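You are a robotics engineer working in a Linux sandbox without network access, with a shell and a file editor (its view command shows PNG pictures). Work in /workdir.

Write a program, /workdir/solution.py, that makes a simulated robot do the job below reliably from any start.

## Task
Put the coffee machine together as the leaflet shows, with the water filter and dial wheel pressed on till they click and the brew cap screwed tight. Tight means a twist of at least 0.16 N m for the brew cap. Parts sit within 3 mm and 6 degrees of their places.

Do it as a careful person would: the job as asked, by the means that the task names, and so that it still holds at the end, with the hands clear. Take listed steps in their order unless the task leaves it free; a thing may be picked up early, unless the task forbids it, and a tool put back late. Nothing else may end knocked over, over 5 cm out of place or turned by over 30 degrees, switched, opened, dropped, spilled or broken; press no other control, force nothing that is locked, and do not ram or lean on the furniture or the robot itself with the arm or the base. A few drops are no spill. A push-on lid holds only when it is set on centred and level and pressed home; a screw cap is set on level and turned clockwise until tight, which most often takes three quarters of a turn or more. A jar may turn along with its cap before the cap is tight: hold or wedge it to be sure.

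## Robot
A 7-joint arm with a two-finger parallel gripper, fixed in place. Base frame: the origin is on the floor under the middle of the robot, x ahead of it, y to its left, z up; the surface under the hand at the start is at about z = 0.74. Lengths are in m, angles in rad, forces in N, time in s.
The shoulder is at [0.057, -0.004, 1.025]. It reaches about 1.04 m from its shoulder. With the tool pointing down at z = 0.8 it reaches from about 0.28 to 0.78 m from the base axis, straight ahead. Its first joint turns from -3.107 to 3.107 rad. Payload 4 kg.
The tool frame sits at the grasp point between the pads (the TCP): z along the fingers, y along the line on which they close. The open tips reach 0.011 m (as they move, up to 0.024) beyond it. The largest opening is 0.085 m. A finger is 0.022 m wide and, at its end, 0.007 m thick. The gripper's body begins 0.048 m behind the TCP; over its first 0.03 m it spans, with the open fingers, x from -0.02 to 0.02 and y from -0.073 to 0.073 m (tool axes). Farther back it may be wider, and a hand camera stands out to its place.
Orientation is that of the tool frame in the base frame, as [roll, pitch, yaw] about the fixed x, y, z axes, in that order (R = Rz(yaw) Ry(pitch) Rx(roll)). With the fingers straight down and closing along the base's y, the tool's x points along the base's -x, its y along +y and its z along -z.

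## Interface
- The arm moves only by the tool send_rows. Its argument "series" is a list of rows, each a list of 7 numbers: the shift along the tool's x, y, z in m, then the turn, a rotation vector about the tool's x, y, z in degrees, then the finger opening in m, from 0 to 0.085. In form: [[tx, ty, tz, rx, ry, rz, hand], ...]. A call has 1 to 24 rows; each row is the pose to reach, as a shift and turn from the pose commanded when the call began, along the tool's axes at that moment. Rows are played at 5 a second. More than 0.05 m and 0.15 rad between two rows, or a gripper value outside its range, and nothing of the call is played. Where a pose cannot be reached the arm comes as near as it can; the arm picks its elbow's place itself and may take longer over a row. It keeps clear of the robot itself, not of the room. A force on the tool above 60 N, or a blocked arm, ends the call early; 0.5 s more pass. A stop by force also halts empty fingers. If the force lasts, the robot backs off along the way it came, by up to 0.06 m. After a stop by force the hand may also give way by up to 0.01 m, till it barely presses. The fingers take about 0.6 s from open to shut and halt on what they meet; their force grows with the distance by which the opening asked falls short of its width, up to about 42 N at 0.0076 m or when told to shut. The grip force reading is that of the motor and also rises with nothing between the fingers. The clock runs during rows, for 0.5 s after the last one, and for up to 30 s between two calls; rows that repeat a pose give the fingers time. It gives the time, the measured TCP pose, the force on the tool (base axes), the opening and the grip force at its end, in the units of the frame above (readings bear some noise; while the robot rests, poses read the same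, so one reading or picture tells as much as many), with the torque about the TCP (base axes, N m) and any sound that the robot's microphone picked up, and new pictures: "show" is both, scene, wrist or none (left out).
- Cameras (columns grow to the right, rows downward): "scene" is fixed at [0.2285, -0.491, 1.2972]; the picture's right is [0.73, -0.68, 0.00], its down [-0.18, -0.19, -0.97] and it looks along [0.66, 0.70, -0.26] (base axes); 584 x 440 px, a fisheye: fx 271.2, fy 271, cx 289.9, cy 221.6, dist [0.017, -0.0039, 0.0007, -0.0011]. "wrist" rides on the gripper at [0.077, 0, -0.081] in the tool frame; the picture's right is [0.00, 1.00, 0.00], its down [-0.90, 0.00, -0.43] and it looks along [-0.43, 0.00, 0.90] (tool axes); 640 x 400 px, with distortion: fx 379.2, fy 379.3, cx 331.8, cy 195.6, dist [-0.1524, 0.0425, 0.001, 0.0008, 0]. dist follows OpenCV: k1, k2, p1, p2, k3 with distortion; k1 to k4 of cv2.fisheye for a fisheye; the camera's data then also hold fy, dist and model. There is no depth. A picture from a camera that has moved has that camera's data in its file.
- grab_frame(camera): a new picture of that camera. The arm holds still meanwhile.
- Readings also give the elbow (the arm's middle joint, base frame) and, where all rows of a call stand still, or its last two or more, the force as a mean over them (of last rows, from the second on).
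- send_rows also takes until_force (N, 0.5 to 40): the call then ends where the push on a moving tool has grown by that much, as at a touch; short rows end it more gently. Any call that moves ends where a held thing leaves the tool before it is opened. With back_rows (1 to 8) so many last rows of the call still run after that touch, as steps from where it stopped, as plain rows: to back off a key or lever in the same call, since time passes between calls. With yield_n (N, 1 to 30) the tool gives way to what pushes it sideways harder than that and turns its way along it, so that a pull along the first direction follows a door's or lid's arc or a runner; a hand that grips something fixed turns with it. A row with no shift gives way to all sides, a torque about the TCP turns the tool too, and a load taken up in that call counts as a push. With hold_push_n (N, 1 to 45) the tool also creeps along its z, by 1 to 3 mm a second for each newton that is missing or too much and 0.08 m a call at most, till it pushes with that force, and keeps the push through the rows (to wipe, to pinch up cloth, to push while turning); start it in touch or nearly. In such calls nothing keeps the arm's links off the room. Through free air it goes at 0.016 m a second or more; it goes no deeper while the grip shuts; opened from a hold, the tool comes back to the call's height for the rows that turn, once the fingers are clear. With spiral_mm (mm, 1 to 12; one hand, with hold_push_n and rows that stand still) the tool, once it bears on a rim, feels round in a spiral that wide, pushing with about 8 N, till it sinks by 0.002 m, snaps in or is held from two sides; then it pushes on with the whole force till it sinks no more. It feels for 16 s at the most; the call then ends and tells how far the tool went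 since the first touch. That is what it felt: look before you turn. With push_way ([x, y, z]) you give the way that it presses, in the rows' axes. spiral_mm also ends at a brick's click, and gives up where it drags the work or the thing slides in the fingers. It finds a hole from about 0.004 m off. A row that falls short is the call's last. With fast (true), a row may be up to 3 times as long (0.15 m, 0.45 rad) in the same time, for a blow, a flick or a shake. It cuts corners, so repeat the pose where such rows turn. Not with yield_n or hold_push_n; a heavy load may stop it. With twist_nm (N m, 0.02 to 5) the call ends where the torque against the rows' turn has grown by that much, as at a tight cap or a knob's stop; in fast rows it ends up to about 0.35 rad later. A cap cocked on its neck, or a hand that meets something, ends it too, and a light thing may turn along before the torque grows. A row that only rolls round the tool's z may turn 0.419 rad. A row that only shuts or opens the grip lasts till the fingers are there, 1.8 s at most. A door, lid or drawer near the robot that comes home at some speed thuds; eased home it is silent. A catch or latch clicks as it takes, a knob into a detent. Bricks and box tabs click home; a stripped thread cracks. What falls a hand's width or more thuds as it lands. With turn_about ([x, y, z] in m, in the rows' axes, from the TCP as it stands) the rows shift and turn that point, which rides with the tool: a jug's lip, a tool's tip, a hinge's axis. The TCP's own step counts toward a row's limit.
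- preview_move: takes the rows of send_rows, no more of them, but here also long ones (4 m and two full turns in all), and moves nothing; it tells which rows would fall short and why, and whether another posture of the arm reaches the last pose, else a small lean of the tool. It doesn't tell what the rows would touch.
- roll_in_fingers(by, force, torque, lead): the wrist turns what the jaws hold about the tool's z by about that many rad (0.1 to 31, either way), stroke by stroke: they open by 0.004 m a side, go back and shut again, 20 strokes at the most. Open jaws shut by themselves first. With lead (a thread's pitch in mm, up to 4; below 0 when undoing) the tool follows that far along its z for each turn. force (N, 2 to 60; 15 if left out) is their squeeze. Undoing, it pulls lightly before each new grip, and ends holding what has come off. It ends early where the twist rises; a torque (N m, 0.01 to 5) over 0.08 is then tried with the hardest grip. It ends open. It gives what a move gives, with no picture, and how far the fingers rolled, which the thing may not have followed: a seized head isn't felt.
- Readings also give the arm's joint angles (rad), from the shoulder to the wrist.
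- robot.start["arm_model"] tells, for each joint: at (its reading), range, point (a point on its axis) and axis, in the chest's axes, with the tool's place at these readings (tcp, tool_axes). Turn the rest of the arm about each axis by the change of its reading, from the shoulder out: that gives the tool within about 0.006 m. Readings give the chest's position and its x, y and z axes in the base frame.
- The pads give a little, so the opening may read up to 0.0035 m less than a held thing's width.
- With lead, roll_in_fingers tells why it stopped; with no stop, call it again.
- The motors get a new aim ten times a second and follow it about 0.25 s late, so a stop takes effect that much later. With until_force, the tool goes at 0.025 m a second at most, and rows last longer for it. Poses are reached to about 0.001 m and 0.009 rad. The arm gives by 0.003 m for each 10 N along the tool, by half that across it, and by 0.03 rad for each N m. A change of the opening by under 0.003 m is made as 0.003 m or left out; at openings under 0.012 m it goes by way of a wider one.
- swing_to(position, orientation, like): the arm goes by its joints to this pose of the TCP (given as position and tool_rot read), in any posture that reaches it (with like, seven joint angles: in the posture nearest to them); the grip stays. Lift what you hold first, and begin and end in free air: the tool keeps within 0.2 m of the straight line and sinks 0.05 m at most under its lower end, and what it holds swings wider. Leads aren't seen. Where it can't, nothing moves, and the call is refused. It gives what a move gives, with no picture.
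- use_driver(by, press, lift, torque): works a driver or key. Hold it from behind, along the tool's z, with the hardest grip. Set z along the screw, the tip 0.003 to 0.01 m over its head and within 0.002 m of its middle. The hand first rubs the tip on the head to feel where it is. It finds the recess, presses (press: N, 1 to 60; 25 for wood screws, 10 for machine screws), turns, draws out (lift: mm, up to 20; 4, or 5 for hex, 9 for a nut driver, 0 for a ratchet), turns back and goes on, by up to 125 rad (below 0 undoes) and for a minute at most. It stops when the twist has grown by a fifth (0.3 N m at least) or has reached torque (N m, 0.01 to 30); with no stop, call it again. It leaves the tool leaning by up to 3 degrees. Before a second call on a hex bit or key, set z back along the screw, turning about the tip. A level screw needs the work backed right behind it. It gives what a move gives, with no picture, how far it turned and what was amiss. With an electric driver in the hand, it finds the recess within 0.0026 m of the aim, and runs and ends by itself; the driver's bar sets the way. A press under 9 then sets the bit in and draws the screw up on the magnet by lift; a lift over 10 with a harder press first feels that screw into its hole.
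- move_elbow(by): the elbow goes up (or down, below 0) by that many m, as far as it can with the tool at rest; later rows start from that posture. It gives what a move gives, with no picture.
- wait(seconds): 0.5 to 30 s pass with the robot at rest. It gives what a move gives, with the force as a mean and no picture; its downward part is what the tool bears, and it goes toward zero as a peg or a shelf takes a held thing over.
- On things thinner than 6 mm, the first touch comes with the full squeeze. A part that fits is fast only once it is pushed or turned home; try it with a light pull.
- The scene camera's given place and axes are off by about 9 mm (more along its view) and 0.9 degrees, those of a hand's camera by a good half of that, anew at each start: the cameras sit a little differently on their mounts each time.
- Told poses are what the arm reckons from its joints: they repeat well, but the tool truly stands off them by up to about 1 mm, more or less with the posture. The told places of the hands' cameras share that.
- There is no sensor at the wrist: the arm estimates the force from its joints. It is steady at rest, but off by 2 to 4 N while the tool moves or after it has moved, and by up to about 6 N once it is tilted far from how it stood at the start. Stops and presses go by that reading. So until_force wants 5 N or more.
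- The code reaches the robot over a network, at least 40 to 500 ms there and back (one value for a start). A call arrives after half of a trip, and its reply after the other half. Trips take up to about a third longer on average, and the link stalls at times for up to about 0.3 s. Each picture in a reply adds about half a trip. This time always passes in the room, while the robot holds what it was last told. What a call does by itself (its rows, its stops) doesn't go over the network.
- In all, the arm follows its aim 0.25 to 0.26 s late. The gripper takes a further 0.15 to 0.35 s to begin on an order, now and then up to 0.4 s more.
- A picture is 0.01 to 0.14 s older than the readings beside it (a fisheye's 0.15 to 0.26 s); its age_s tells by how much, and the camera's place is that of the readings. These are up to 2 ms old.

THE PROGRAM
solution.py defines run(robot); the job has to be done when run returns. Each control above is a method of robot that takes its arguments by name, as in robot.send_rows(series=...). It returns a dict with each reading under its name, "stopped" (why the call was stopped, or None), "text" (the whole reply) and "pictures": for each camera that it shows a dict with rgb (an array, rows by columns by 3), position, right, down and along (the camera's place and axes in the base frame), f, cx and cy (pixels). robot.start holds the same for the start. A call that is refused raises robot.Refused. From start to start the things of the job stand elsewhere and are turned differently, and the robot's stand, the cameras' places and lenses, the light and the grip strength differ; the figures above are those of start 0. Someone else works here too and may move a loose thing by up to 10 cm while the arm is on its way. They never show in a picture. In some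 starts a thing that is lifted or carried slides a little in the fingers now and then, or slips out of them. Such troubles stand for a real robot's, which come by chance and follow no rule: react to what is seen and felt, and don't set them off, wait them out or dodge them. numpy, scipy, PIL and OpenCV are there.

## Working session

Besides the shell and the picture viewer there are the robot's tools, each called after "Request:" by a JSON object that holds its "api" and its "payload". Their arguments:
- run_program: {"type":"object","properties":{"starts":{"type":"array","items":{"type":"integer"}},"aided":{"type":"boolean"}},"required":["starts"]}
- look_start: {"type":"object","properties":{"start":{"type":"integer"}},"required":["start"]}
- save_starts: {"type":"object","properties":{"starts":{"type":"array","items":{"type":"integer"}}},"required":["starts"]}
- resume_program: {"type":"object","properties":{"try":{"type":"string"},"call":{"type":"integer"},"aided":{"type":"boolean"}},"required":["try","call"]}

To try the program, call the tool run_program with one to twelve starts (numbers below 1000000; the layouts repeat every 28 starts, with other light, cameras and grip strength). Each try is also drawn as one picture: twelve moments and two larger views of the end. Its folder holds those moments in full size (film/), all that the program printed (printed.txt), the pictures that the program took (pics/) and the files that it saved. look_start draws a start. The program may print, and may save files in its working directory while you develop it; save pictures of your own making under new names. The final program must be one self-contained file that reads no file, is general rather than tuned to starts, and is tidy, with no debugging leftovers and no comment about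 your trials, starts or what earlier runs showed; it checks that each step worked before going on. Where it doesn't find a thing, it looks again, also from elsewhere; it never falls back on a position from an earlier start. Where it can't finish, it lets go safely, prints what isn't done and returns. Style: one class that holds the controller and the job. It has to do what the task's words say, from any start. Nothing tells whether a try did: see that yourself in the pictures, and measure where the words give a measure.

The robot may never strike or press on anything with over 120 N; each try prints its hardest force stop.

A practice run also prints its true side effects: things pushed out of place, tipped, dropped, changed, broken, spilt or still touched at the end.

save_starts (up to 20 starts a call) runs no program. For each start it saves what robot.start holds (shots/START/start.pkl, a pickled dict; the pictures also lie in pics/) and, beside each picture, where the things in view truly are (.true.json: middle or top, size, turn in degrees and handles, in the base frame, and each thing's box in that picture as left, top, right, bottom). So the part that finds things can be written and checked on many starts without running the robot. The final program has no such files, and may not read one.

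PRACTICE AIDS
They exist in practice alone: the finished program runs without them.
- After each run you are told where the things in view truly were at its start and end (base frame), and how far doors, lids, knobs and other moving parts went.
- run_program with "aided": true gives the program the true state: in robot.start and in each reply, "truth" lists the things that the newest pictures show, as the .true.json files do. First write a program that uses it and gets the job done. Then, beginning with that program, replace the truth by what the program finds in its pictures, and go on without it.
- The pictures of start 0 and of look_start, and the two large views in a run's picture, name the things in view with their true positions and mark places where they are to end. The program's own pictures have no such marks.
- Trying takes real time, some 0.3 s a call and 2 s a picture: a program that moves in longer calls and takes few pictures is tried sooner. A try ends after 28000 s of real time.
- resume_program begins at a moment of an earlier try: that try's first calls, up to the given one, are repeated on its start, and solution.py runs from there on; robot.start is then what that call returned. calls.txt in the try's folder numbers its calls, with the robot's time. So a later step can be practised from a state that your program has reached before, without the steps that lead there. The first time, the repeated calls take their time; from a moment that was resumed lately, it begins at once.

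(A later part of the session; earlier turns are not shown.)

View /workdir/runs/016_start9/film.png

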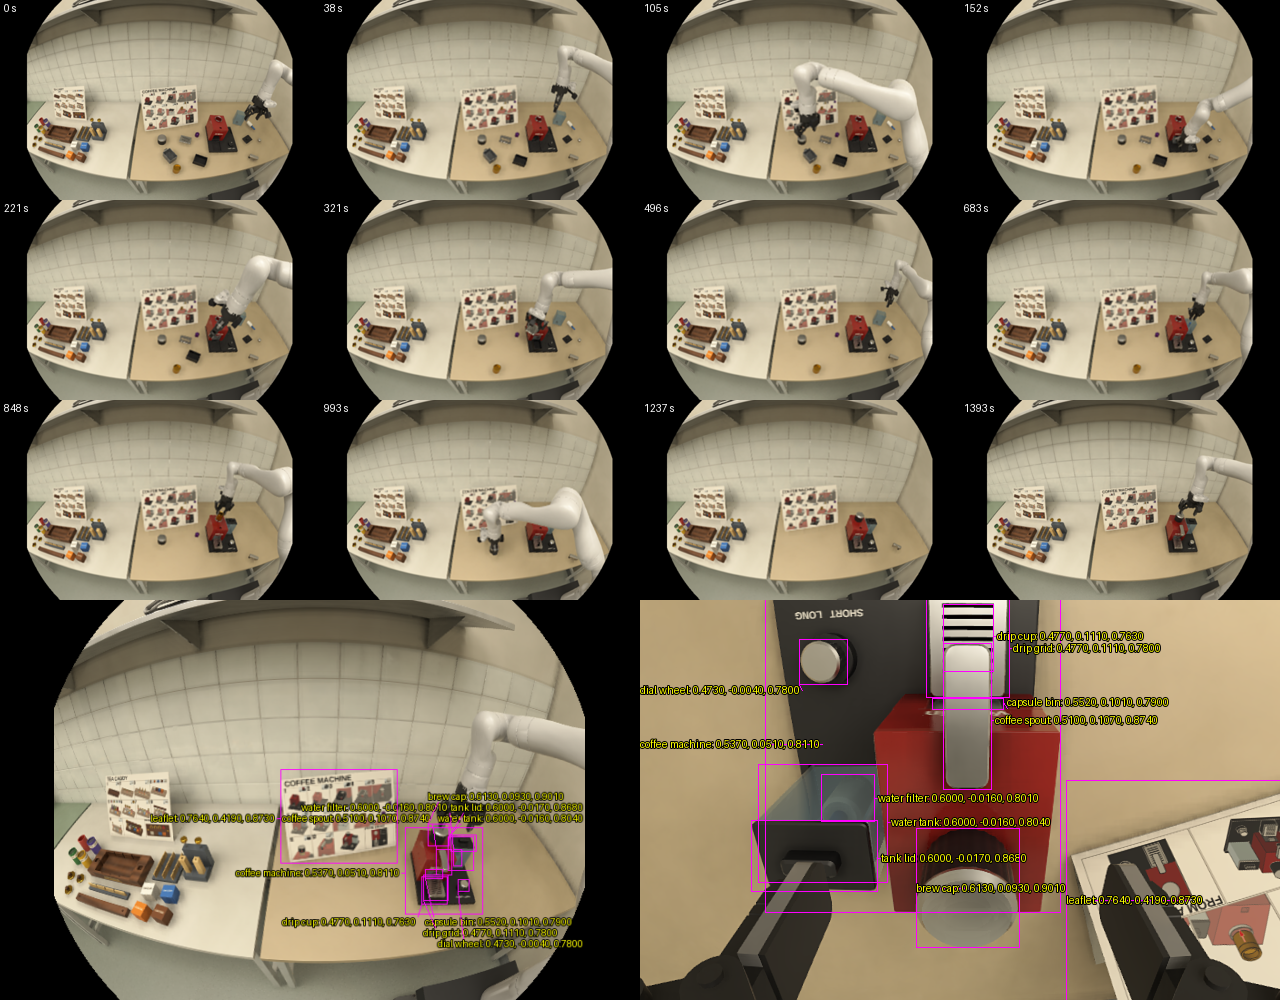

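```bash
cd /workdir && wc -l src/*.py && cat src/00_head.py src/10_models.py src/20_parts.py
```

```text
   88 src/00_head.py
  117 src/10_models.py
   82 src/20_parts.py
  270 src/30_vision.py
   75 src/40_arm.py
  489 src/50_job.py
  232 src/60_handle.py
 1353 total
"""Puts the coffee machine together in the order of its leaflet.

Every thing has a small solid model. The wrist camera finds the things by fitting the models'
edges to its pictures, and its own mount is calibrated on the machine. A planner picks grasps
that the arm can reach both where a part lies and at its seat, with a regrasp on the table if
need be. Each part is measured in the hand, seated under a force guard and then checked.

Model sizes are in millimetres, all else is in metres and radians. A pose is a 4 x 4 matrix.
"""
from collections import Counter
from functools import cache
from itertools import product
from types import SimpleNamespace as Bag

import cv2
import numpy as np
from scipy.spatial.transform import Rotation

MM = 1e-3
DEG = np.pi / 180
TABLE = 0.74
OPEN = 0.085
UP = np.array([0.0, 0.0, 1.0])
OPPONENTS = np.float32([[1 / 3, 1, 0.5], [1 / 3, -1, 0.5], [1 / 3, 0, -1]])  # brightness, red - green, yellow - blue
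inverse = np.linalg.inv
norm = np.linalg.norm


# ---------------------------------------------------------------- poses

def frame(position=(0, 0, 0), rotation=(0, 0, 0)):
    """A pose from a position and a rotation vector or matrix."""
    rotation = np.asarray(rotation, float)
    pose = np.eye(4)
    pose[:3, :3] = cv2.Rodrigues(rotation)[0] if rotation.ndim == 1 else rotation
    pose[:3, 3] = position
    return pose


def spin(angle):
    return frame(rotation=UP * angle)


def shifted(pose, by):
    moved = pose.copy()
    moved[..., :3, 3] += by
    return moved


def nudged(pose, by, pivot):
    """The pose shifted by the first three numbers and turned about the pivot by the last three."""
    return frame(pivot + by[:3], by[3:6]) @ shifted(pose, -pivot)


def apply(pose, points):
    return points @ pose[:3, :3].T + pose[:3, 3]


def unit(vectors):
    return vectors / (norm(vectors, axis=-1, keepdims=True) + 1e-12)


def rotation_of(pose):
    return Rotation.from_matrix(pose[:3, :3]).as_rotvec()


def between(start, end, share):
    step = inverse(start) @ end
    return start @ frame(step[:3, 3] * share, rotation_of(step) * share)


def line(start, end, step=0.02):
    """Poses along the straight way from start (left out) to end."""
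    way = inverse(start) @ end
    count = int(max(norm(way[:3, 3]) / step, norm(rotation_of(way)) / min(7 * step, 0.14))) + 1
    return [between(start, end, (k + 1) / count) for k in range(count)]


def flips_of(pose):
    """Quarter turns between upright and this pose."""
    return round(np.arccos(np.clip(pose[2, 2], -1, 1)) / (np.pi / 2))


def pointing_down(heading, lean=0.0):
    """Fingers down and the camera's side toward the heading; the wrist leans to that side."""
    return spin(heading) @ frame(rotation=(np.pi, 0, 0)) @ frame(rotation=(0, -lean, 0))


# ---------------------------------------------------------------- models

def outline(z, half_x, half_y=None, radius=0.0):
    """The corners of a level rounded rectangle, or of a circle if there is no half_y."""
    if half_y is None:
        angles = np.arange(32) * np.pi / 16
        return np.column_stack([half_x * np.cos(angles), half_x * np.sin(angles), np.full(32, z)])
    arc = np.linspace(0, np.pi / 2, 5) if radius else np.array([np.pi / 4])
    return np.array([(sx * (half_x - radius) + radius * np.cos(a), sy * (half_y - radius) + radius * np.sin(a), z)
                     for k, (sx, sy) in enumerate(((1, 1), (-1, 1), (-1, -1), (1, -1))) for a in arc + k * np.pi / 2])


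def loft(colour, rings, at=(0, 0, 0), turn=(0, 0, 0), ends=(True, True), wall=0):
    """A skin over outlines, up the outside of a body and down its inside. No colour: only a mark."""
    place = frame(np.array(at) * MM, turn)
    local = np.array([outline(*ring) for ring in rings]) * MM
    v = apply(place, local)
    w = np.roll(v, -1, 1)
    side = unit(np.cross(w[1:] - v[:-1], v[1:] - w[:-1]))
    axis = np.broadcast_to(place[:3, 2], v[:1].shape)
    bands = np.concatenate([axis if rings[-1][0] < rings[0][0] else -axis, side, axis])
    edges = [np.stack([v, w, bands[:-1], bands[1:]], -2), np.stack([v[:-1], v[1:], side, np.roll(side, 1, 1)], -2)]
    faces = [np.stack([v[:-1], w[:-1], w[1:]], -2), np.stack([v[:-1], w[1:], v[1:]], -2)]
    for closed, a, b in zip(ends, (w[0], v[-1]), (v[0], w[-1])):
        if closed:
            faces.append(np.stack([a, b, np.broadcast_to(a.mean(0), a.shape)], -2))
    low, high = local.min((0, 1)), local.max((0, 1))
    radius = high[0] if len(rings[0]) == 2 else sum(rings[0][3:]) * MM
    solid = Bag(pose=place @ frame((low + high) / 2), half=(high - low) / 2, radius=radius, wall=wall * MM)
    return Bag(colour=colour, solid=solid, edges=np.concatenate([e.reshape(-1, 4, 3) for e in edges]),
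               faces=np.concatenate([f.reshape(-1, 3, 3) for f in faces]))


def model(lofts, spacing=2.0):
    """Points on the edges (with the normals on both sides), faces, coloured spots and solids."""
    edges = np.concatenate([piece.edges for piece in lofts])
    counts = np.diff(np.round(np.cumsum(norm(edges[:, 1] - edges[:, 0], axis=1)) / (spacing * MM)), prepend=0)
    share = np.concatenate([(np.arange(n) + 0.5) / n for n in counts if n])[:, None]
    a, b, left, right = np.repeat(edges, counts.astype(int), 0).transpose(1, 0, 2)
    dice = np.random.default_rng(0)
    spots = []
    for piece in lofts:
        if piece.colour:
            area = norm(np.cross(piece.faces[:, 1] - piece.faces[:, 0], piece.faces[:, 2] - piece.faces[:, 0]), axis=1)
            chosen = piece.faces[dice.choice(len(area), int(area.sum() / (5 * spacing * MM) ** 2) + 25, p=area / area.sum())]
            spots.append((piece.colour, (chosen * dice.dirichlet((1, 1, 1), len(chosen))[..., None]).sum(1)))
    points = a + share * (b - a)
    return Bag(points=points, along=unit(b - a), left=left, right=right, crease=(left * right).sum(1) < 0.85,
               faces=np.concatenate([piece.faces[:0 if piece.colour in (None, "clear") else None] for piece in lofts]), spots=spots,
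               solids=[piece.solid for piece in lofts if piece.colour],
               skin=np.concatenate([points[::6]] + [s[::2] for _, s in spots]))


def distance(solid, pose, points):
    """How far the points lie outside a solid of a thing at this pose."""
    p = np.abs(apply(inverse(pose @ solid.pose), points))
    x, y = p[:, 0] - solid.half[0] + solid.radius, p[:, 1] - solid.half[1] + solid.radius
    across = np.hypot(np.maximum(x, 0), np.maximum(y, 0)) + np.minimum(np.maximum(x, y), 0) - solid.radius
    if solid.wall:
        across = np.maximum(across, -across - solid.wall)
    upright = p[:, 2] - solid.half[2]
    return np.hypot(np.maximum(across, 0), np.maximum(upright, 0)) + np.minimum(np.maximum(across, upright), 0)


def fingertip(opening):
    """How far the tips reach beyond the TCP: the fingers swing on 57 mm links."""
    return 0.057 * np.sqrt(1 - (opening / 0.114 - 0.094) ** 2) - 0.0321


def finger_profile(opening):
    """Sections of a finger from its tip backward: z, half width, inner y and outer y."""
    tip, gap = fingertip(opening) / MM, opening / MM / 2
    return [(tip, 11, gap, gap + 7), (tip - 22, 11, gap, gap + 13), (tip - 36, 11, gap, gap + 23),
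            (tip - 39, 19, gap + 2, gap + 26), (-48, 20, 0, max(gap + 31, 58)), (-78, 20, 0, 70)]


def finger_faces(opening):
    """A cover for what the fingers hide in a picture, in tool axes."""
    tip, gap = fingertip(opening) / MM, opening / MM / 2
    pieces = [loft("black", [(tip - 39, 11.2, 3.8), (tip - 3.8, 11.2, 3.8)], at=(0, gap + 3.6, 0)),
              loft("black", [(tip - 39, 8, 7.5), (tip - 10, 8, 6)], at=(0, gap + 8.5, 0)),
              loft("black", [(-60, 22, 22), (tip - 37, 19, 10)], at=(0, gap + 15, 0))]
    faces = np.concatenate([piece.faces for piece in pieces])
    return np.concatenate([faces, faces * (1, -1, 1)])


@cache
def hand_points(opening):
    """Points on the fingers, the gripper's body, what is mounted on it and the wrist, in tool axes."""
    sections = np.array(finger_profile(opening))
    points = [(x, side * y, z) for a, b, gap in zip(sections, sections[1:], (4, 4, 4, 9, 12))
              for z, half, inner, outer in np.linspace(a, b, int((a[0] - b[0]) / gap) + 2)[:-1]
              for x, y, side in product(np.linspace(-half, half, int(2 * half / gap) + 2), (inner, (inner + outer) / 2, outer), (-1, 1))]
    for box in (((-58, -38), (-22, 0, 22), (-118, -97, -76)), ((58, 76, 95), (-22, 0, 22), (-112, -92, -72)),
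                ((52, 72), (-46, -15, 15, 46), (-165, -130))):
        points += product(*box)
    points += [(r * np.cos(a), r * np.sin(a), z) for a in np.arange(10) * np.pi / 5
               for z, r in zip(range(-85, -370, -28), np.linspace(38, 50, 11))]
    return np.array(points) * MM


PADS = model([loft(None, [(0.05, 17.15, 2.6), (0, 17.15, 2.6)], at=(11, side * 46.9, -10.3), turn=(0, np.pi / 2, 0), ends=(False, False))
              for side in (-1, 1)], 1.5)  # the light sides of the open fingertips
MACHINE_BODY = [loft("black", [(3.1, 110, 116), (16, 110, 116)], ends=(False, False)),
                loft("red", [(16, 54.8, 69), (135, 54.8, 69)], at=(-52.3, 44.9, 0), ends=(False, True))]
MACHINE_HULL = model(MACHINE_BODY, 5)
MACHINE = model(MACHINE_BODY + [
    loft("black", [(16, 21), (30, 21)], at=(62.9, -56.3, 0), ends=(False, True)),
    loft("steel", [(30, 4), (41, 4), (42, 3)], at=(62.9, -56.3, 0), ends=(False, True)),
    loft("steel", [(135, 26), (142.6, 26), (142.6, 22.6), (135.2, 22.6)], at=(-52.4, 70.1, 0), ends=(False, False)),
    loft(None, [(135.2, 7.3, 7.3), (135.1, 7.3, 7.3)], at=(-52.3, -5.9, 0), ends=(False, False)),
    loft(None, [(14.6, 29.7, 40.8), (8, 29.7, 40.8)], at=(-52.4, -67.4, 0), ends=(False, False)),
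    loft(None, [(14.6, 43.2, 29.7), (8, 43.2, 29.7)], at=(59, 72, 0), ends=(False, False)),
    loft(None, [(0.2, 29.8, 24.6), (0.1, 29.8, 24.6)], at=(-52.4, -24.1, 51.1), turn=(np.pi / 2, 0, 0), ends=(False, False)),
], 3.5)


def part(name, lofts, seat, way, turns, grips, finish=None):
    """A loose part, upright on its own origin.

    seat: its place in the machine's axes. way: offsets from there, from where it is measured in the hand,
    by the mouth of the seat, to where it is let go. turns: in how many headings it fits (0: in any).
    grips: a point that the tips must reach, the axis along which they close, the width and a cost.
    """
    shape = model(lofts)
    rests = []
    for flips, turn in ((0, (0, 0, 0)), (1, (0, 90, 0)), (1, (90, 0, 0)), (1, (0, -90, 0)), (1, (-90, 0, 0)), (2, (180, 0, 0))):
        pose = frame(rotation=np.array(turn) * DEG)
        points = apply(pose, shape.points)
        size = np.ptp(points, axis=0)
        if not flips or size[2] < 2.1 * size[:2].min() and (flips == 2 or len(rests) <= (1, 4, 2)[turns] and (turns or not turn[0])):
            middle = points.min(0) + size / 2 * (1, 1, 0)
            rests.append(Bag(pose=shifted(pose, -middle), flips=flips, usual=not flips or shape.points[:, 2].max() > 2 * size[2]))
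    grasps = []
    for (middle, axis, width, cost), side, lean, depth in product(grips, (0, np.pi), LEANS, (12, 8, 4, 0)):
        pose = frame(np.array(middle) * MM) @ pointing_down(side + (np.pi / 2 if axis == "x" else 0), lean)
        pose = pose @ frame(UP * (depth * MM - fingertip(width * MM)))
        wide = min(OPEN, (width + 20) * MM)
        if not (side and turns != 1) and min(distance(solid, np.eye(4), apply(pose, hand_points(wide))).min() for solid in shape.solids) > MM:
            grasps.append(Bag(pose=pose, width=width * MM, wide=wide, cost=cost + 0.004 * (12 - depth) ** 2))
    return Bag(name=name, shape=shape, seat=frame(np.array(seat) * MM), way=np.array(way) * MM, turns=turns, finish=finish,
               middle=(shape.points.min(0) + shape.points.max(0)) / 2, rests=rests, grasps=grasps,
               twins=np.array([spin(2 * np.pi * k / (turns or 24)) for k in range(turns or 24)]))


def down(*heights):
    return [(0, 0, height) for height in heights]


LEANS = np.array([0, 180, *(sign * lean for lean in (5, 10, 20, 30, 45, 60, 90, 120, 135, 150) for sign in (1, -1))]) * DEG
PARTS = [
    part("capsule bin",
         [loft("grey", [(0, 28.1, 37.9, 5), (44.4, 28.1, 37.9, 5), (44.4, 25.2, 35, 1), (3, 25.2, 35, 1)], at=(0, 5.6, 0), wall=3),
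          loft("steel", [(32, 11.8, 5.7, 1.5), (41.6, 11.8, 5.7, 1.5)], at=(0, -37.9, 0))],
         seat=(-52.4, 9.3, 28), way=[(0, -98, 0.8), (0, -81, 0.8), (0, -34, 0.8)], turns=1, finish="push",
         grips=[((0, -25, 30), "x", 56.2, 0), ((0, 5, 26), "x", 56.2, 0.3), ((0, 42, 36), "y", 3, 1.5), ((0, -30.8, 41), "y", 3, 3)]),
    part("drip cup",
         [loft("black", [(0, 29.1, 40.1, 4), (31.4, 29.1, 40.1, 4), (31.4, 26.2, 37.2, 1), (3, 26.2, 37.2, 1)], wall=3)],
         seat=(-52.4, -67.4, 7.2), way=[(0, -22, 28), (0, -22, 12), (0, 0, 11), (0, 0, 0)], turns=2,
         grips=[((0, y, 22), "x", 58.2, abs(y) / 50) for y in (-26, -13, 0, 13, 26)]
         + [((0, 0, 20), "y", 80.2, 1.5), ((0, 38.6, 24), "y", 3, 1.5)]),
    part("drip grid",
         [loft("steel", [(6, 28.8, 39.8, 4), (14.2, 28.8, 39.8, 4)]), loft("black", [(0, 25, 36, 1), (6, 25, 36, 1)])]
         + [loft(None, [(14.9, 19, 1.4), (14.8, 19, 1.4)], at=(0, 8 * k - 28, 0), ends=(False, False)) for k in range(8)],
         seat=(-52.4, -67.4, 33), way=[(0, -22, 26), (0, -22, 9), (0, 0, 9), (0, 0, 1.5)], turns=2,
         grips=[((0, y, 6.5), "x", 57.8, abs(y) / 25) for y in (-24, -16, -8, 0, 8, 16, 24)] + [((0, 0, 6.5), "y", 79.8, 1.5)]),
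    part("dial wheel",
         [loft("steel", [(0, 16.1), (16.8, 16.1), (19, 14.1)])],
         seat=(62.9, -56.3, 30), way=down(30, 15, 0), turns=0, finish="click", grips=[((0, 0, 8), "x", 32.2, 0)]),
    part("water tank",
         [loft("clear", [(0, 42.6, 29, 3.6), (114.8, 42.6, 29, 3.6), (114.8, 40, 26.4, 1), (114, 40, 26.4, 1)], ends=(False, False), wall=3)],
         seat=(59, 72, 7.2), way=down(28, 11, 0), turns=2,
         grips=[((x, 0, 94), "y", 58, abs(x) / 40) for x in (-15, 0, 15)] + [((41.3, 0, 106), "x", 2.6, 1.5)]),
    part("water filter",
         [loft("white", [(0, 17.5), (0.5, 18), (50, 18), (54, 15)]), loft("blue", [(54, 6.9), (98.6, 6.9)])],
         seat=(59, 72, 11), way=down(127, 14, 0), turns=0, finish="click", grips=[((0, 0, 90), "x", 13.8, 0), ((0, 0, 36), "x", 36, 0)]),
    part("tank lid",
         [loft("black", [(6.3, 42.6, 29.1, 4.3), (10, 42.6, 29.1, 4.3)]), loft("black", [(0, 39.6, 26.1, 1), (6.3, 39.6, 26.1, 1)]),
          loft("black", [(10, 20.1, 7.1, 4.5), (23.1, 20.1, 7.1, 4.5), (25.2, 18, 5, 2.4)])],
         seat=(59, 72, 116), way=down(24, 9, 0), turns=2,
         grips=[((0, 0, 16), "y", 14.2, 0), ((0, 0, 16), "x", 40.2, 0.7), ((0, 0, 6.5), "y", 58.2, 2)]),
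    part("brew chamber",
         [loft("gold", [(0, 21.1), (0.9, 22), (48, 22), (48, 18.2), (46.5, 16.6), (30, 16.6)])],
         seat=(-52.4, 70.1, 110.5), way=down(50, 35, 0), turns=0, grips=[((0, 0, 38), "x", 44, 0), ((0, 0, 26), "x", 44, 0)]),
    part("coffee capsule",
         [loft("purple", [(0, 15.1), (0.9, 16), (21.2, 16), (27.1, 13.6), (30, 6)])],
         seat=(-52.4, 70.1, 145), way=down(32, 17, 2.5), turns=0, grips=[((0, 0, 14), "x", 32, 0)]),
    part("brew cap",
         [loft("black", [(0, 29), (44, 29)]), loft("steel", [(44, 30.1), (45, 30.1), (50.2, 26), (52, 10)])],
         seat=(-52.4, 70.1, 135), way=down(45, 11, 0), turns=0, finish="screw", grips=[((0, 0, 30), "x", 59, 0)]),
    part("coffee spout",
         [loft("steel", [(17, 12.1, 39.2, 6.4), (31, 12.1, 39.2, 6.4), (32, 11.1, 38.2, 5.4)]),
          loft("steel", [(0, 6, 6), (0.7, 6.7, 6.7), (17, 6.7, 6.7)], at=(0, 27.1, 0)),
          loft("black", [(0, 7.4), (8, 8.8), (17, 8.8)], at=(0, -27.2, 0))],
         seat=(-52.3, -33, 118), way=down(35, 20, 0), turns=1,
         grips=[((0, y, 23), "x", 24.2, abs(y - 24) / 30) for y in (-12, 0, 12, 24)] + [((0, 0, 23), "y", 78.4, 1.5)]),
]
```

```bash
cd /workdir && cat src/30_vision.py src/40_arm.py
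```

```text
# ---------------------------------------------------------------- pictures

COLOURS = {  # ranges of brightness, red - green and yellow - blue, as logarithms relative to the table
    "table": ((-0.6, 0.3), (-0.03, 0.04), (-0.05, 0.09)),
    "black": ((-4.0, -0.6), (-0.13, 0.05), (-0.3, 0.08)),
    "grey": ((-1.9, -0.2), (-0.14, 0.0), (-0.3, 0.0)),
    "steel": ((-0.7, 1.0), (-0.15, 0.02), (-0.32, 0.0)),
    "white": ((-0.3, 0.6), (-0.12, -0.02), (-0.26, -0.06)),
    "clear": ((-0.7, -0.05), (-0.3, -0.04), (-0.4, -0.05)),
    "blue": ((-1.2, 0.1), (-0.9, -0.18), (-1.2, -0.35)),
    "gold": ((-1.8, 0.6), (0.03, 0.4), (0.3, 2.0)),
    "purple": ((-1.6, 0.4), (0.08, 0.8), (-1.0, -0.12)),
    "red": ((-2.2, 0.1), (0.22, 1.8), (-0.1, 0.7)),
}
USUAL_TABLE = np.float32([4.75, 0.13, 0.31])


def likeness(colours, name):
    """One for colours in the range of that name, falling to zero outside it."""
    low, high = np.float32(COLOURS[name]).T
    beyond = np.maximum(np.maximum(low - colours, colours - high), 0) / np.float32([0.2, 0.025, 0.04])
    return np.exp(-(beyond ** 2).sum(-1))


def table_colour(colours, guess):
    """The commonest colour near the guess."""
    colours = colours[::4, ::4].reshape(-1, 3)
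    for width in (2, 1.5, 1, 1):
        near = norm((colours - guess) / (0.5, 0.04, 0.06), axis=1) < width
        if near.mean() > 0.04:
            guess = np.median(colours[near], 0)
    return guess


def project(view, points):
    """Pixels of points given in the camera's axes."""
    x, y = np.moveaxis(np.clip(points[..., :2] / np.maximum(points[..., 2:], MM), -1.5, 1.5), -1, 0)
    k1, k2, p1, p2, k3 = view.dist
    r = x * x + y * y
    gain = 1 + r * (k1 + r * (k2 + r * k3))
    bent = np.stack([x * gain + 2 * p1 * x * y + p2 * (r + 2 * x * x), y * gain + p1 * (r + 2 * y * y) + 2 * p2 * x * y], -1)
    return bent * view.focal + view.centre


def sample(image, pixels):
    """The image at these pixels ([row, column, 2] or a list of them); zero outside."""
    if pixels.ndim == 2:
        return sample(image, pixels[None])[0] if len(pixels) else image[0, :0]
    return cv2.remap(image, pixels.astype(np.float32), None, cv2.INTER_LINEAR)


def doubled(directions):
    """Directions with their angles doubled, so that opposite ones become the same."""
    x, y = np.moveaxis(directions, -1, 0)
    return np.stack([x * x - y * y, 2 * x * y], -1)


def edge_field(tone, faint):
    """For each pixel the doubled normal of its edge; short where that is faint or as soft as a shadow."""
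    x, y = cv2.Sobel(tone, -1, 1, 0, scale=1 / 8), cv2.Sobel(tone, -1, 0, 1, scale=1 / 8)
    xx, yy, xy = (cv2.transform(a * b, np.ones((1, 3))) for a, b in ((x, x), (y, y), (x, y)))
    slope = np.sqrt(xx + yy) + 1e-6
    weight = np.clip(2.5 - 2.2 * cv2.GaussianBlur(slope, (0, 0), 2) / slope, 0, 1) / (xx + yy + faint ** 2)
    return cv2.merge([(xx - yy) * weight, 2 * xy * weight])


def camera_pose(picture):
    return frame(picture["position"], Rotation.from_matrix(np.column_stack([picture[name] for name in ("right", "down", "along")])).as_matrix())


def view_from(picture, opening, camera):
    """A picture made ready for matching. The fingers are blanked out if their opening is given."""
    rgb = picture["rgb"].astype(np.float32)
    tone = cv2.GaussianBlur(np.log(rgb + 40), (0, 0), 0.6)
    colour = np.log(cv2.GaussianBlur(rgb, (0, 0), 1.2) + 6) @ OPPONENTS
    table = table_colour(colour, camera.table)
    tool = camera_pose(picture) @ inverse(camera.told)
    view = Bag(picture=picture, opening=opening, tool=tool, from_base=inverse(tool @ camera.mount), table=table,
               colour=colour - np.float32([table[0], *camera.table[1:]]), tone=tone,
               faint=2 * float(np.median(norm(tone[:, 2:] - tone[:, :-2], axis=2))) + 0.01, dist=picture["dist"],
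               focal=np.array([picture["f"], picture["fy"]]), centre=np.array([picture["cx"], picture["cy"]]),
               free=np.pad(np.ones((rgb.shape[0] - 10, rgb.shape[1] - 10), np.float32), 5))
    if opening is not None:
        for corners in project(view, apply(inverse(camera.mount), finger_faces(opening))):
            cv2.fillConvexPoly(view.free, corners.round().astype(np.int32), 0)
    view.free = cv2.erode(view.free, np.ones((5, 5)))
    view.edges = edge_field(tone, view.faint) * view.free[..., None]
    return view


def hidden(points, faces):
    """Which points lie behind one of the triangles, all in the camera's axes."""
    a, b, c = faces.transpose(1, 0, 2)
    planes = np.cross(a, b), np.cross(b, c), np.cross(c, a)
    volume = (a * planes[1]).sum(1)
    u, v, w = (np.float32(points) @ np.float32(plane.T * np.sign(volume)) for plane in planes)
    nearer = np.float32(1 - 0.8 * MM / norm(points, axis=1, keepdims=True))
    return ((np.minimum(np.minimum(u, v), w) >= 0) & (np.float32(np.abs(volume)) < nearer * (u + v + w))).any(1)


def outlined(shape, eye):
    """Indices of the shape's edge points that are on a crease facing the eye or on its silhouette."""
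    left, right = ((eye - shape.points) * np.stack([shape.left, shape.right])).sum(2) > 0
    return np.flatnonzero((left != right) | (shape.crease & left))


def in_sight(view, pose, points, faces):
    """Which points of a shape at this pose the view shows; faces are in the camera's axes."""
    points = apply(pose, points)
    shown = sample(view.free, project(view, points)) > 0.9
    if shown.any():
        rays, corners = points[shown, :2] / points[shown, 2:], faces[..., :2] / np.maximum(faces[..., 2:], MM)
        near = ((corners.max(1) > rays.min(0)) & (corners.min(1) < rays.max(0))).all(1)
        shown[shown] = ~hidden(points[shown], faces[near])
    return shown


def trace(shape, view, pose, cover):
    """The shape's edge points that the view shows, their pixels and their normals there."""
    chosen = outlined(shape, inverse(pose)[:3, 3])
    chosen = chosen[in_sight(view, pose, shape.points[chosen], np.concatenate([apply(pose, shape.faces), cover]))]
    pixels = project(view, apply(pose, shape.points[chosen]))
    along = project(view, apply(pose, shape.points[chosen] + 0.1 * MM * shape.along[chosen])) - pixels
    return shape.points[chosen], pixels, unit(along)[:, ::-1] * (1, -1)


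def nearest_edges(view, pixels, normals, reach):
    """How far along each normal the likeliest edge lies (in pixels), and how clear it is (0 to 1)."""
    steps = np.arange(-reach - 1.5, reach + 1.6, 0.5)
    across = pixels[:, None] + normals[:, None] * steps[:, None]
    profile = sum(sample(view.tone, across + normals[:, None, ::-1] * (aside, -aside)) for aside in np.linspace(-2.2, 2.2, 5)) / 5
    slope = norm(profile[:, 2:] - profile[:, :-2], axis=2)
    before, here, after, steps = slope[:, :-2], slope[:, 1:-1], slope[:, 2:], steps[2:-2]
    clear = ((here > before) & (here >= after)) * here ** 2 / (here ** 2 + view.faint ** 2) * sample(view.free, across[:, 2:-2])
    best = np.arange(len(pixels)), (clear * np.sqrt(here) * np.exp(-2 * (steps / reach) ** 2)).argmax(1)
    fraction = (before - after)[best] / np.minimum((before - 2 * here + after)[best], -1e-9)
    return steps[best[1]] + 0.25 * np.clip(fraction, -1, 1), clear[best]


def best_on_grid(traces, now):
    """A coarse-to-fine search over the three parameters that move the edges most."""
    effect = np.sqrt(2 * np.mean(np.concatenate([t.across for t in traces]) ** 2, 0)) + 1e-3
    chosen = np.argsort(-effect)[:3]
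    shift, span = np.zeros(len(now)), 2.5 * effect[chosen]
    while span.max() > 3:
        step = max(span.max() / 9, 1)
        grid = np.stack(np.meshgrid(*(np.arange(-n, n + 1) * step for n in np.round(span / step)), indexing="ij"), -1)
        shifts = np.tile(shift, (grid[..., 0].size, 1))
        shifts[:, chosen] += grid.reshape(len(shifts), -1) / effect[chosen]
        score, count = 0, 0
        for t in traces:
            some = slice(None, None, len(t.pixels) // 150 + 1)
            field = sample(cv2.GaussianBlur(t.view.edges, (0, 0), 0.5 * step),
                           t.pixels[some] + np.moveaxis(t.slope[some] @ shifts.T, -1, 0))
            score, count = score + field.reshape(len(shifts), -1) @ np.float32(doubled(t.normals[some]).ravel()), count + field.shape[1]
        shift = shifts[np.argmax(score / count * np.exp(-0.015 * ((now + shifts) ** 2).sum(1)))]
        span = np.minimum(span, 2 * step)
    return shift


def fit(shape, views, pose_in, spread, cover, reaches=(4, 2.5, 1.5)):
    """The parameters (about zero, with this spread) that lay the shape's edges best on the pictures.

    pose_in(view, parameters) is the shape's pose in a camera's axes; cover(view) gives the faces before it.
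    """
    units = np.diag(spread)[np.flatnonzero(spread)]
    now = np.zeros(len(units))
    for reach in (None, *reaches):
        traces = []
        for view in views:
            points, pixels, normals = trace(shape, view, pose_in(view, now @ units), cover(view))
            if len(points) > 8:
                slope = [project(view, apply(pose_in(view, now @ units + 0.01 * unit_step), points)) - pixels for unit_step in units]
                slope = 100 * np.stack(slope, -1)
                traces.append(Bag(view=view, pixels=pixels, normals=normals, slope=slope, across=(normals[..., None] * slope).sum(1)))
        if not traces:
            break
        if reach is None:
            now += best_on_grid(traces, now)
            continue
        offset, clear = np.concatenate([nearest_edges(t.view, t.pixels, t.normals, reach) for t in traces], 1)
        slope = np.concatenate([t.across for t in traces])
        shift = np.zeros(len(now))
        for _ in range(8):
            weight = 0.5 * clear / (1 + ((slope @ shift - offset) / (0.15 * reach + 0.1)) ** 2)
            shift = np.linalg.solve(slope.T * weight @ slope + np.eye(len(now)), slope.T * weight @ offset - now)
        now += shift
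    return now @ units


def judge(shape, views, pose_in, cover):
    """How well the pictures bear a pose out: by edges, by colours, and how many edge points they show."""
    edges, colours = [], [[] for _ in shape.spots]
    for view in views:
        pose, faces = pose_in(view), cover(view)
        _, pixels, normals = trace(shape, view, pose, faces)
        if len(pixels) > 8:
            edges += list(np.max([(sample(view.edges, pixels + aside * normals) * doubled(normals)).sum(1) for aside in (-1, 0, 1)], 0))
            faces = np.concatenate([apply(pose, shape.faces), faces])
            for seen, (colour, spots) in zip(colours, shape.spots):
                spots = apply(pose, spots[in_sight(view, pose, spots, faces)])
                seen += list(likeness(sample(view.colour, project(view, spots)), colour))
    weights = np.sqrt([len(seen) for seen in colours]) + 1e-9
    colour = np.exp(weights @ np.log([(sum(seen) + 0.5) / (len(seen) + 1) for seen in colours]) / weights.sum())
    edge = sum(edges) / (len(edges) + 15)
    return Bag(edge=edge, colour=colour, count=len(edges), score=edge * colour)


def warp(view, cells):
    """The pixels of a grid of points in the base frame."""
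    size = np.array(cells.shape[1::-1])
    return cv2.resize(np.float32(project(view, apply(view.from_base, cv2.resize(cells, size // 4)))), size)


def table_cells(centre, half, step):
    ticks = step * np.arange(-2 * int(half / step / 2), 2 * int(half / step / 2))
    return np.stack(np.meshgrid(centre[0] + ticks, centre[1] + ticks, [TABLE]), -1)[:, :, 0]


def relief(views, centre, half, step=0.002):
    """How well the views agree on an edge over each cell of the table, by its level (4 mm each) and direction."""
    cells = table_cells(centre, half, step)

    @cache
    def field(level):
        total, weight = np.zeros((*cells.shape[:2], 2), np.float32), np.full(cells.shape[:2], 0.3, np.float32)
        for view in views:
            pixels = warp(view, cells + UP * 0.004 * level)
            free = cv2.erode(sample(view.free, pixels), None)
            x, y, width, height = cv2.boundingRect(np.uint8(free > 0))
            if width:
                seen = np.s_[y:y + height, x:x + width]
                total[seen] += edge_field(sample(view.tone, pixels[seen]), view.faint) * cv2.merge([free[seen]] * 2)
                weight += free
        return [cv2.GaussianBlur(plane / weight, (0, 0), 0.6) for plane in cv2.split(total)]

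    @cache
    def response(level, direction):
        x, y = field(level)
        return cv2.addWeighted(x, 200 * np.cos(direction * np.pi / 5), y, 200 * np.sin(direction * np.pi / 5), 0, dtype=cv2.CV_16S)
    return Bag(cells=cells, step=step, response=response)


def candidates(ground, shape, rest, count):
    """The likeliest places of a shape that lies on the table in this way."""
    chosen = []
    for aside in ((0.15, 0.05), (-0.05, 0.15), (-0.15, -0.05), (0.05, -0.15)):
        above = inverse(frame((*aside, 0.45), (np.pi, 0, 0))) @ rest
        outer = outlined(shape, inverse(above)[:3, 3])
        chosen += list(outer[~hidden(apply(above, shape.points[outer]), apply(above, shape.faces))])
    chosen = np.sort(chosen)
    chosen = chosen[np.abs(shape.along[chosen] @ rest[2, :3]) < 0.7]
    chosen = chosen[np.linspace(0, len(chosen) - 1, 120).astype(int)]
    points, along = apply(rest, shape.points[chosen]) / ground.step, shape.along[chosen] @ rest[:2, :3].T
    levels, slants = np.round(points[:, 2] * ground.step / 0.004), np.arctan2(along[:, 0], -along[:, 1])
    rim = int(norm(points[:, :2], axis=1).max()) + 2
    rows, columns = (size - 2 * rim for size in ground.cells.shape[:2])
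    is_round = np.abs((unit(points[:, :2]) * along).sum(1)).max() < 0.3
    angles = np.linspace(0, 2 * np.pi, 1 if is_round else 2 * int(1.4 * rim), endpoint=False)
    scores = np.zeros((len(angles), rows, columns), np.int16)
    for score, angle in zip(scores, angles):
        offsets = np.round(apply(spin(angle), points)).astype(int) + rim
        for (x, y, _), level, direction in zip(offsets, levels, np.round((slants + angle) * 10 / np.pi) % 10):
            score += ground.response(level, direction)[y:y + rows, x:x + columns]
    best = scores.max(0)
    peaks = np.argwhere((best == cv2.dilate(best, np.ones((9, 9)))) & (best > 12 * len(points)))
    peaks = peaks[np.argsort(-best[tuple(peaks.T)])[:count]]
    return [frame(ground.cells[y + rim, x + rim]) @ spin(angles[scores[:, y, x].argmax()]) @ rest for y, x in peaks]


# ---------------------------------------------------------------- the arm

SWIVELS = np.array([0, -20, 20, -40, 40]) * DEG


def about_z(angles):
    c, s, zero = np.cos(angles), np.sin(angles), np.zeros_like(angles)
    return np.stack([c, -s, zero, s, c, zero, zero, zero, zero + 1], -1).reshape(*angles.shape, 3, 3)


def about_y(angles):
    return about_z(angles)[..., [1, 2, 0], :][..., [1, 2, 0]]


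def arm_from(start):
    told = start["arm_model"]
    points = np.array(told["point"] + [told["tcp"]])
    upper, fore, hand = norm(np.diff(points[[1, 3, 5, 7]], axis=0), axis=1)
    limits = np.array(told["range"])
    limits[3, 0] = 0.09  # the elbow stays a little bent
    return Bag(shoulder=np.array(start["chest position"]) + (*points[0, :2], points[1, 2]),
               upper=upper, fore=fore, hand=hand, limits=limits)


def tool_at(arm, q):
    """The tool's pose at these joint angles, to about a centimetre."""
    pose = frame(arm.shoulder)
    for roll, bend, length in ((q[0], q[1], arm.upper), (-q[2], q[3], arm.fore), (-q[4], q[5], arm.hand)):
        pose = pose @ spin(roll) @ frame(rotation=(0, bend, 0)) @ frame(UP * length)
    return pose @ spin(np.pi - q[6])


def postures(arm, poses):
    """Joint angles for each pose and each swivel of the elbow: [..., swivel, joint]."""
    rotation = poses[..., None, :3, :3]
    wrist = poses[..., None, :3, 3] - arm.hand * rotation[..., 2] - arm.shoulder
    reach = norm(wrist, axis=-1, keepdims=True)
    out = wrist / reach
    above = unit(UP - out * out[..., 2:])
    aside = above * np.cos(SWIVELS)[:, None] + np.cross(out, above) * np.sin(SWIVELS)[:, None]
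    rise = np.arccos(np.clip((arm.upper ** 2 + reach ** 2 - arm.fore ** 2) / (2 * arm.upper * reach), -1, 1))
    upper = out * np.cos(rise) + aside * np.sin(rise)
    ahead = np.where((upper[..., :2] * out[..., :2]).sum(-1) < 0, -1.0, 1.0)
    q1 = np.arctan2(ahead * upper[..., 1], ahead * upper[..., 0])
    q2 = ahead * np.arccos(np.clip(upper[..., 2], -1, 1))
    axes = about_z(q1) @ about_y(q2)
    fore = (unit(wrist - arm.upper * upper)[..., None, :] @ axes)[..., 0, :]
    q3 = -np.arctan2(fore[..., 1], fore[..., 0])
    q4 = np.arccos(np.clip(fore[..., 2], -1, 1))
    rest = (axes @ about_z(-q3) @ about_y(q4)).swapaxes(-1, -2) @ rotation * (-1, -1, 1)
    q5 = -np.arctan2(rest[..., 1, 2], rest[..., 0, 2])
    q6 = np.arccos(np.clip(rest[..., 2, 2], -1, 1))
    q7 = -np.arctan2(rest[..., 2, 1], -rest[..., 2, 0])
    return np.stack([q1, q2, q3, q4, q5, q6, q7], -1)


def strain(arm, paths):
    """How awkward each path [..., pose] is at each swivel; infinite where the arm cannot follow it."""
    q = postures(arm, paths)
    room = np.minimum(q - arm.limits[:, 0], arm.limits[:, 1] - q)
    room[..., 5] = np.minimum(room[..., 5], q[..., 5])
    tight = (np.maximum(0, 1 - room / (0.4, 0.4, 0.4, 0.55, 0.4, 0.4, 0.4)) ** 2) @ (1, 1, 1, 3, 1, 1, 1)
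    cost = tight.max(-2) + 0.6 * np.abs(SWIVELS)
    jump = np.abs(np.diff(q, axis=-3, prepend=q[..., :1, :, :])).max((-1, -3))
    return np.where((room.min((-1, -3)) < 0.06) | (jump > 2), np.inf, cost)


def within_reach(arm, pose):
    """The pose, drawn level toward the shoulder or away from it as far as the arm needs."""
    wrist = pose[:3, 3] - arm.hand * pose[:3, 2] - arm.shoulder
    spans = np.sqrt(np.maximum(np.array([0.28, 0.724]) ** 2 - wrist[2] ** 2, 0.01))
    level = norm(wrist[:2])
    return shifted(pose, (*wrist[:2] * (np.clip(level, *spans) / level - 1), 0))
```

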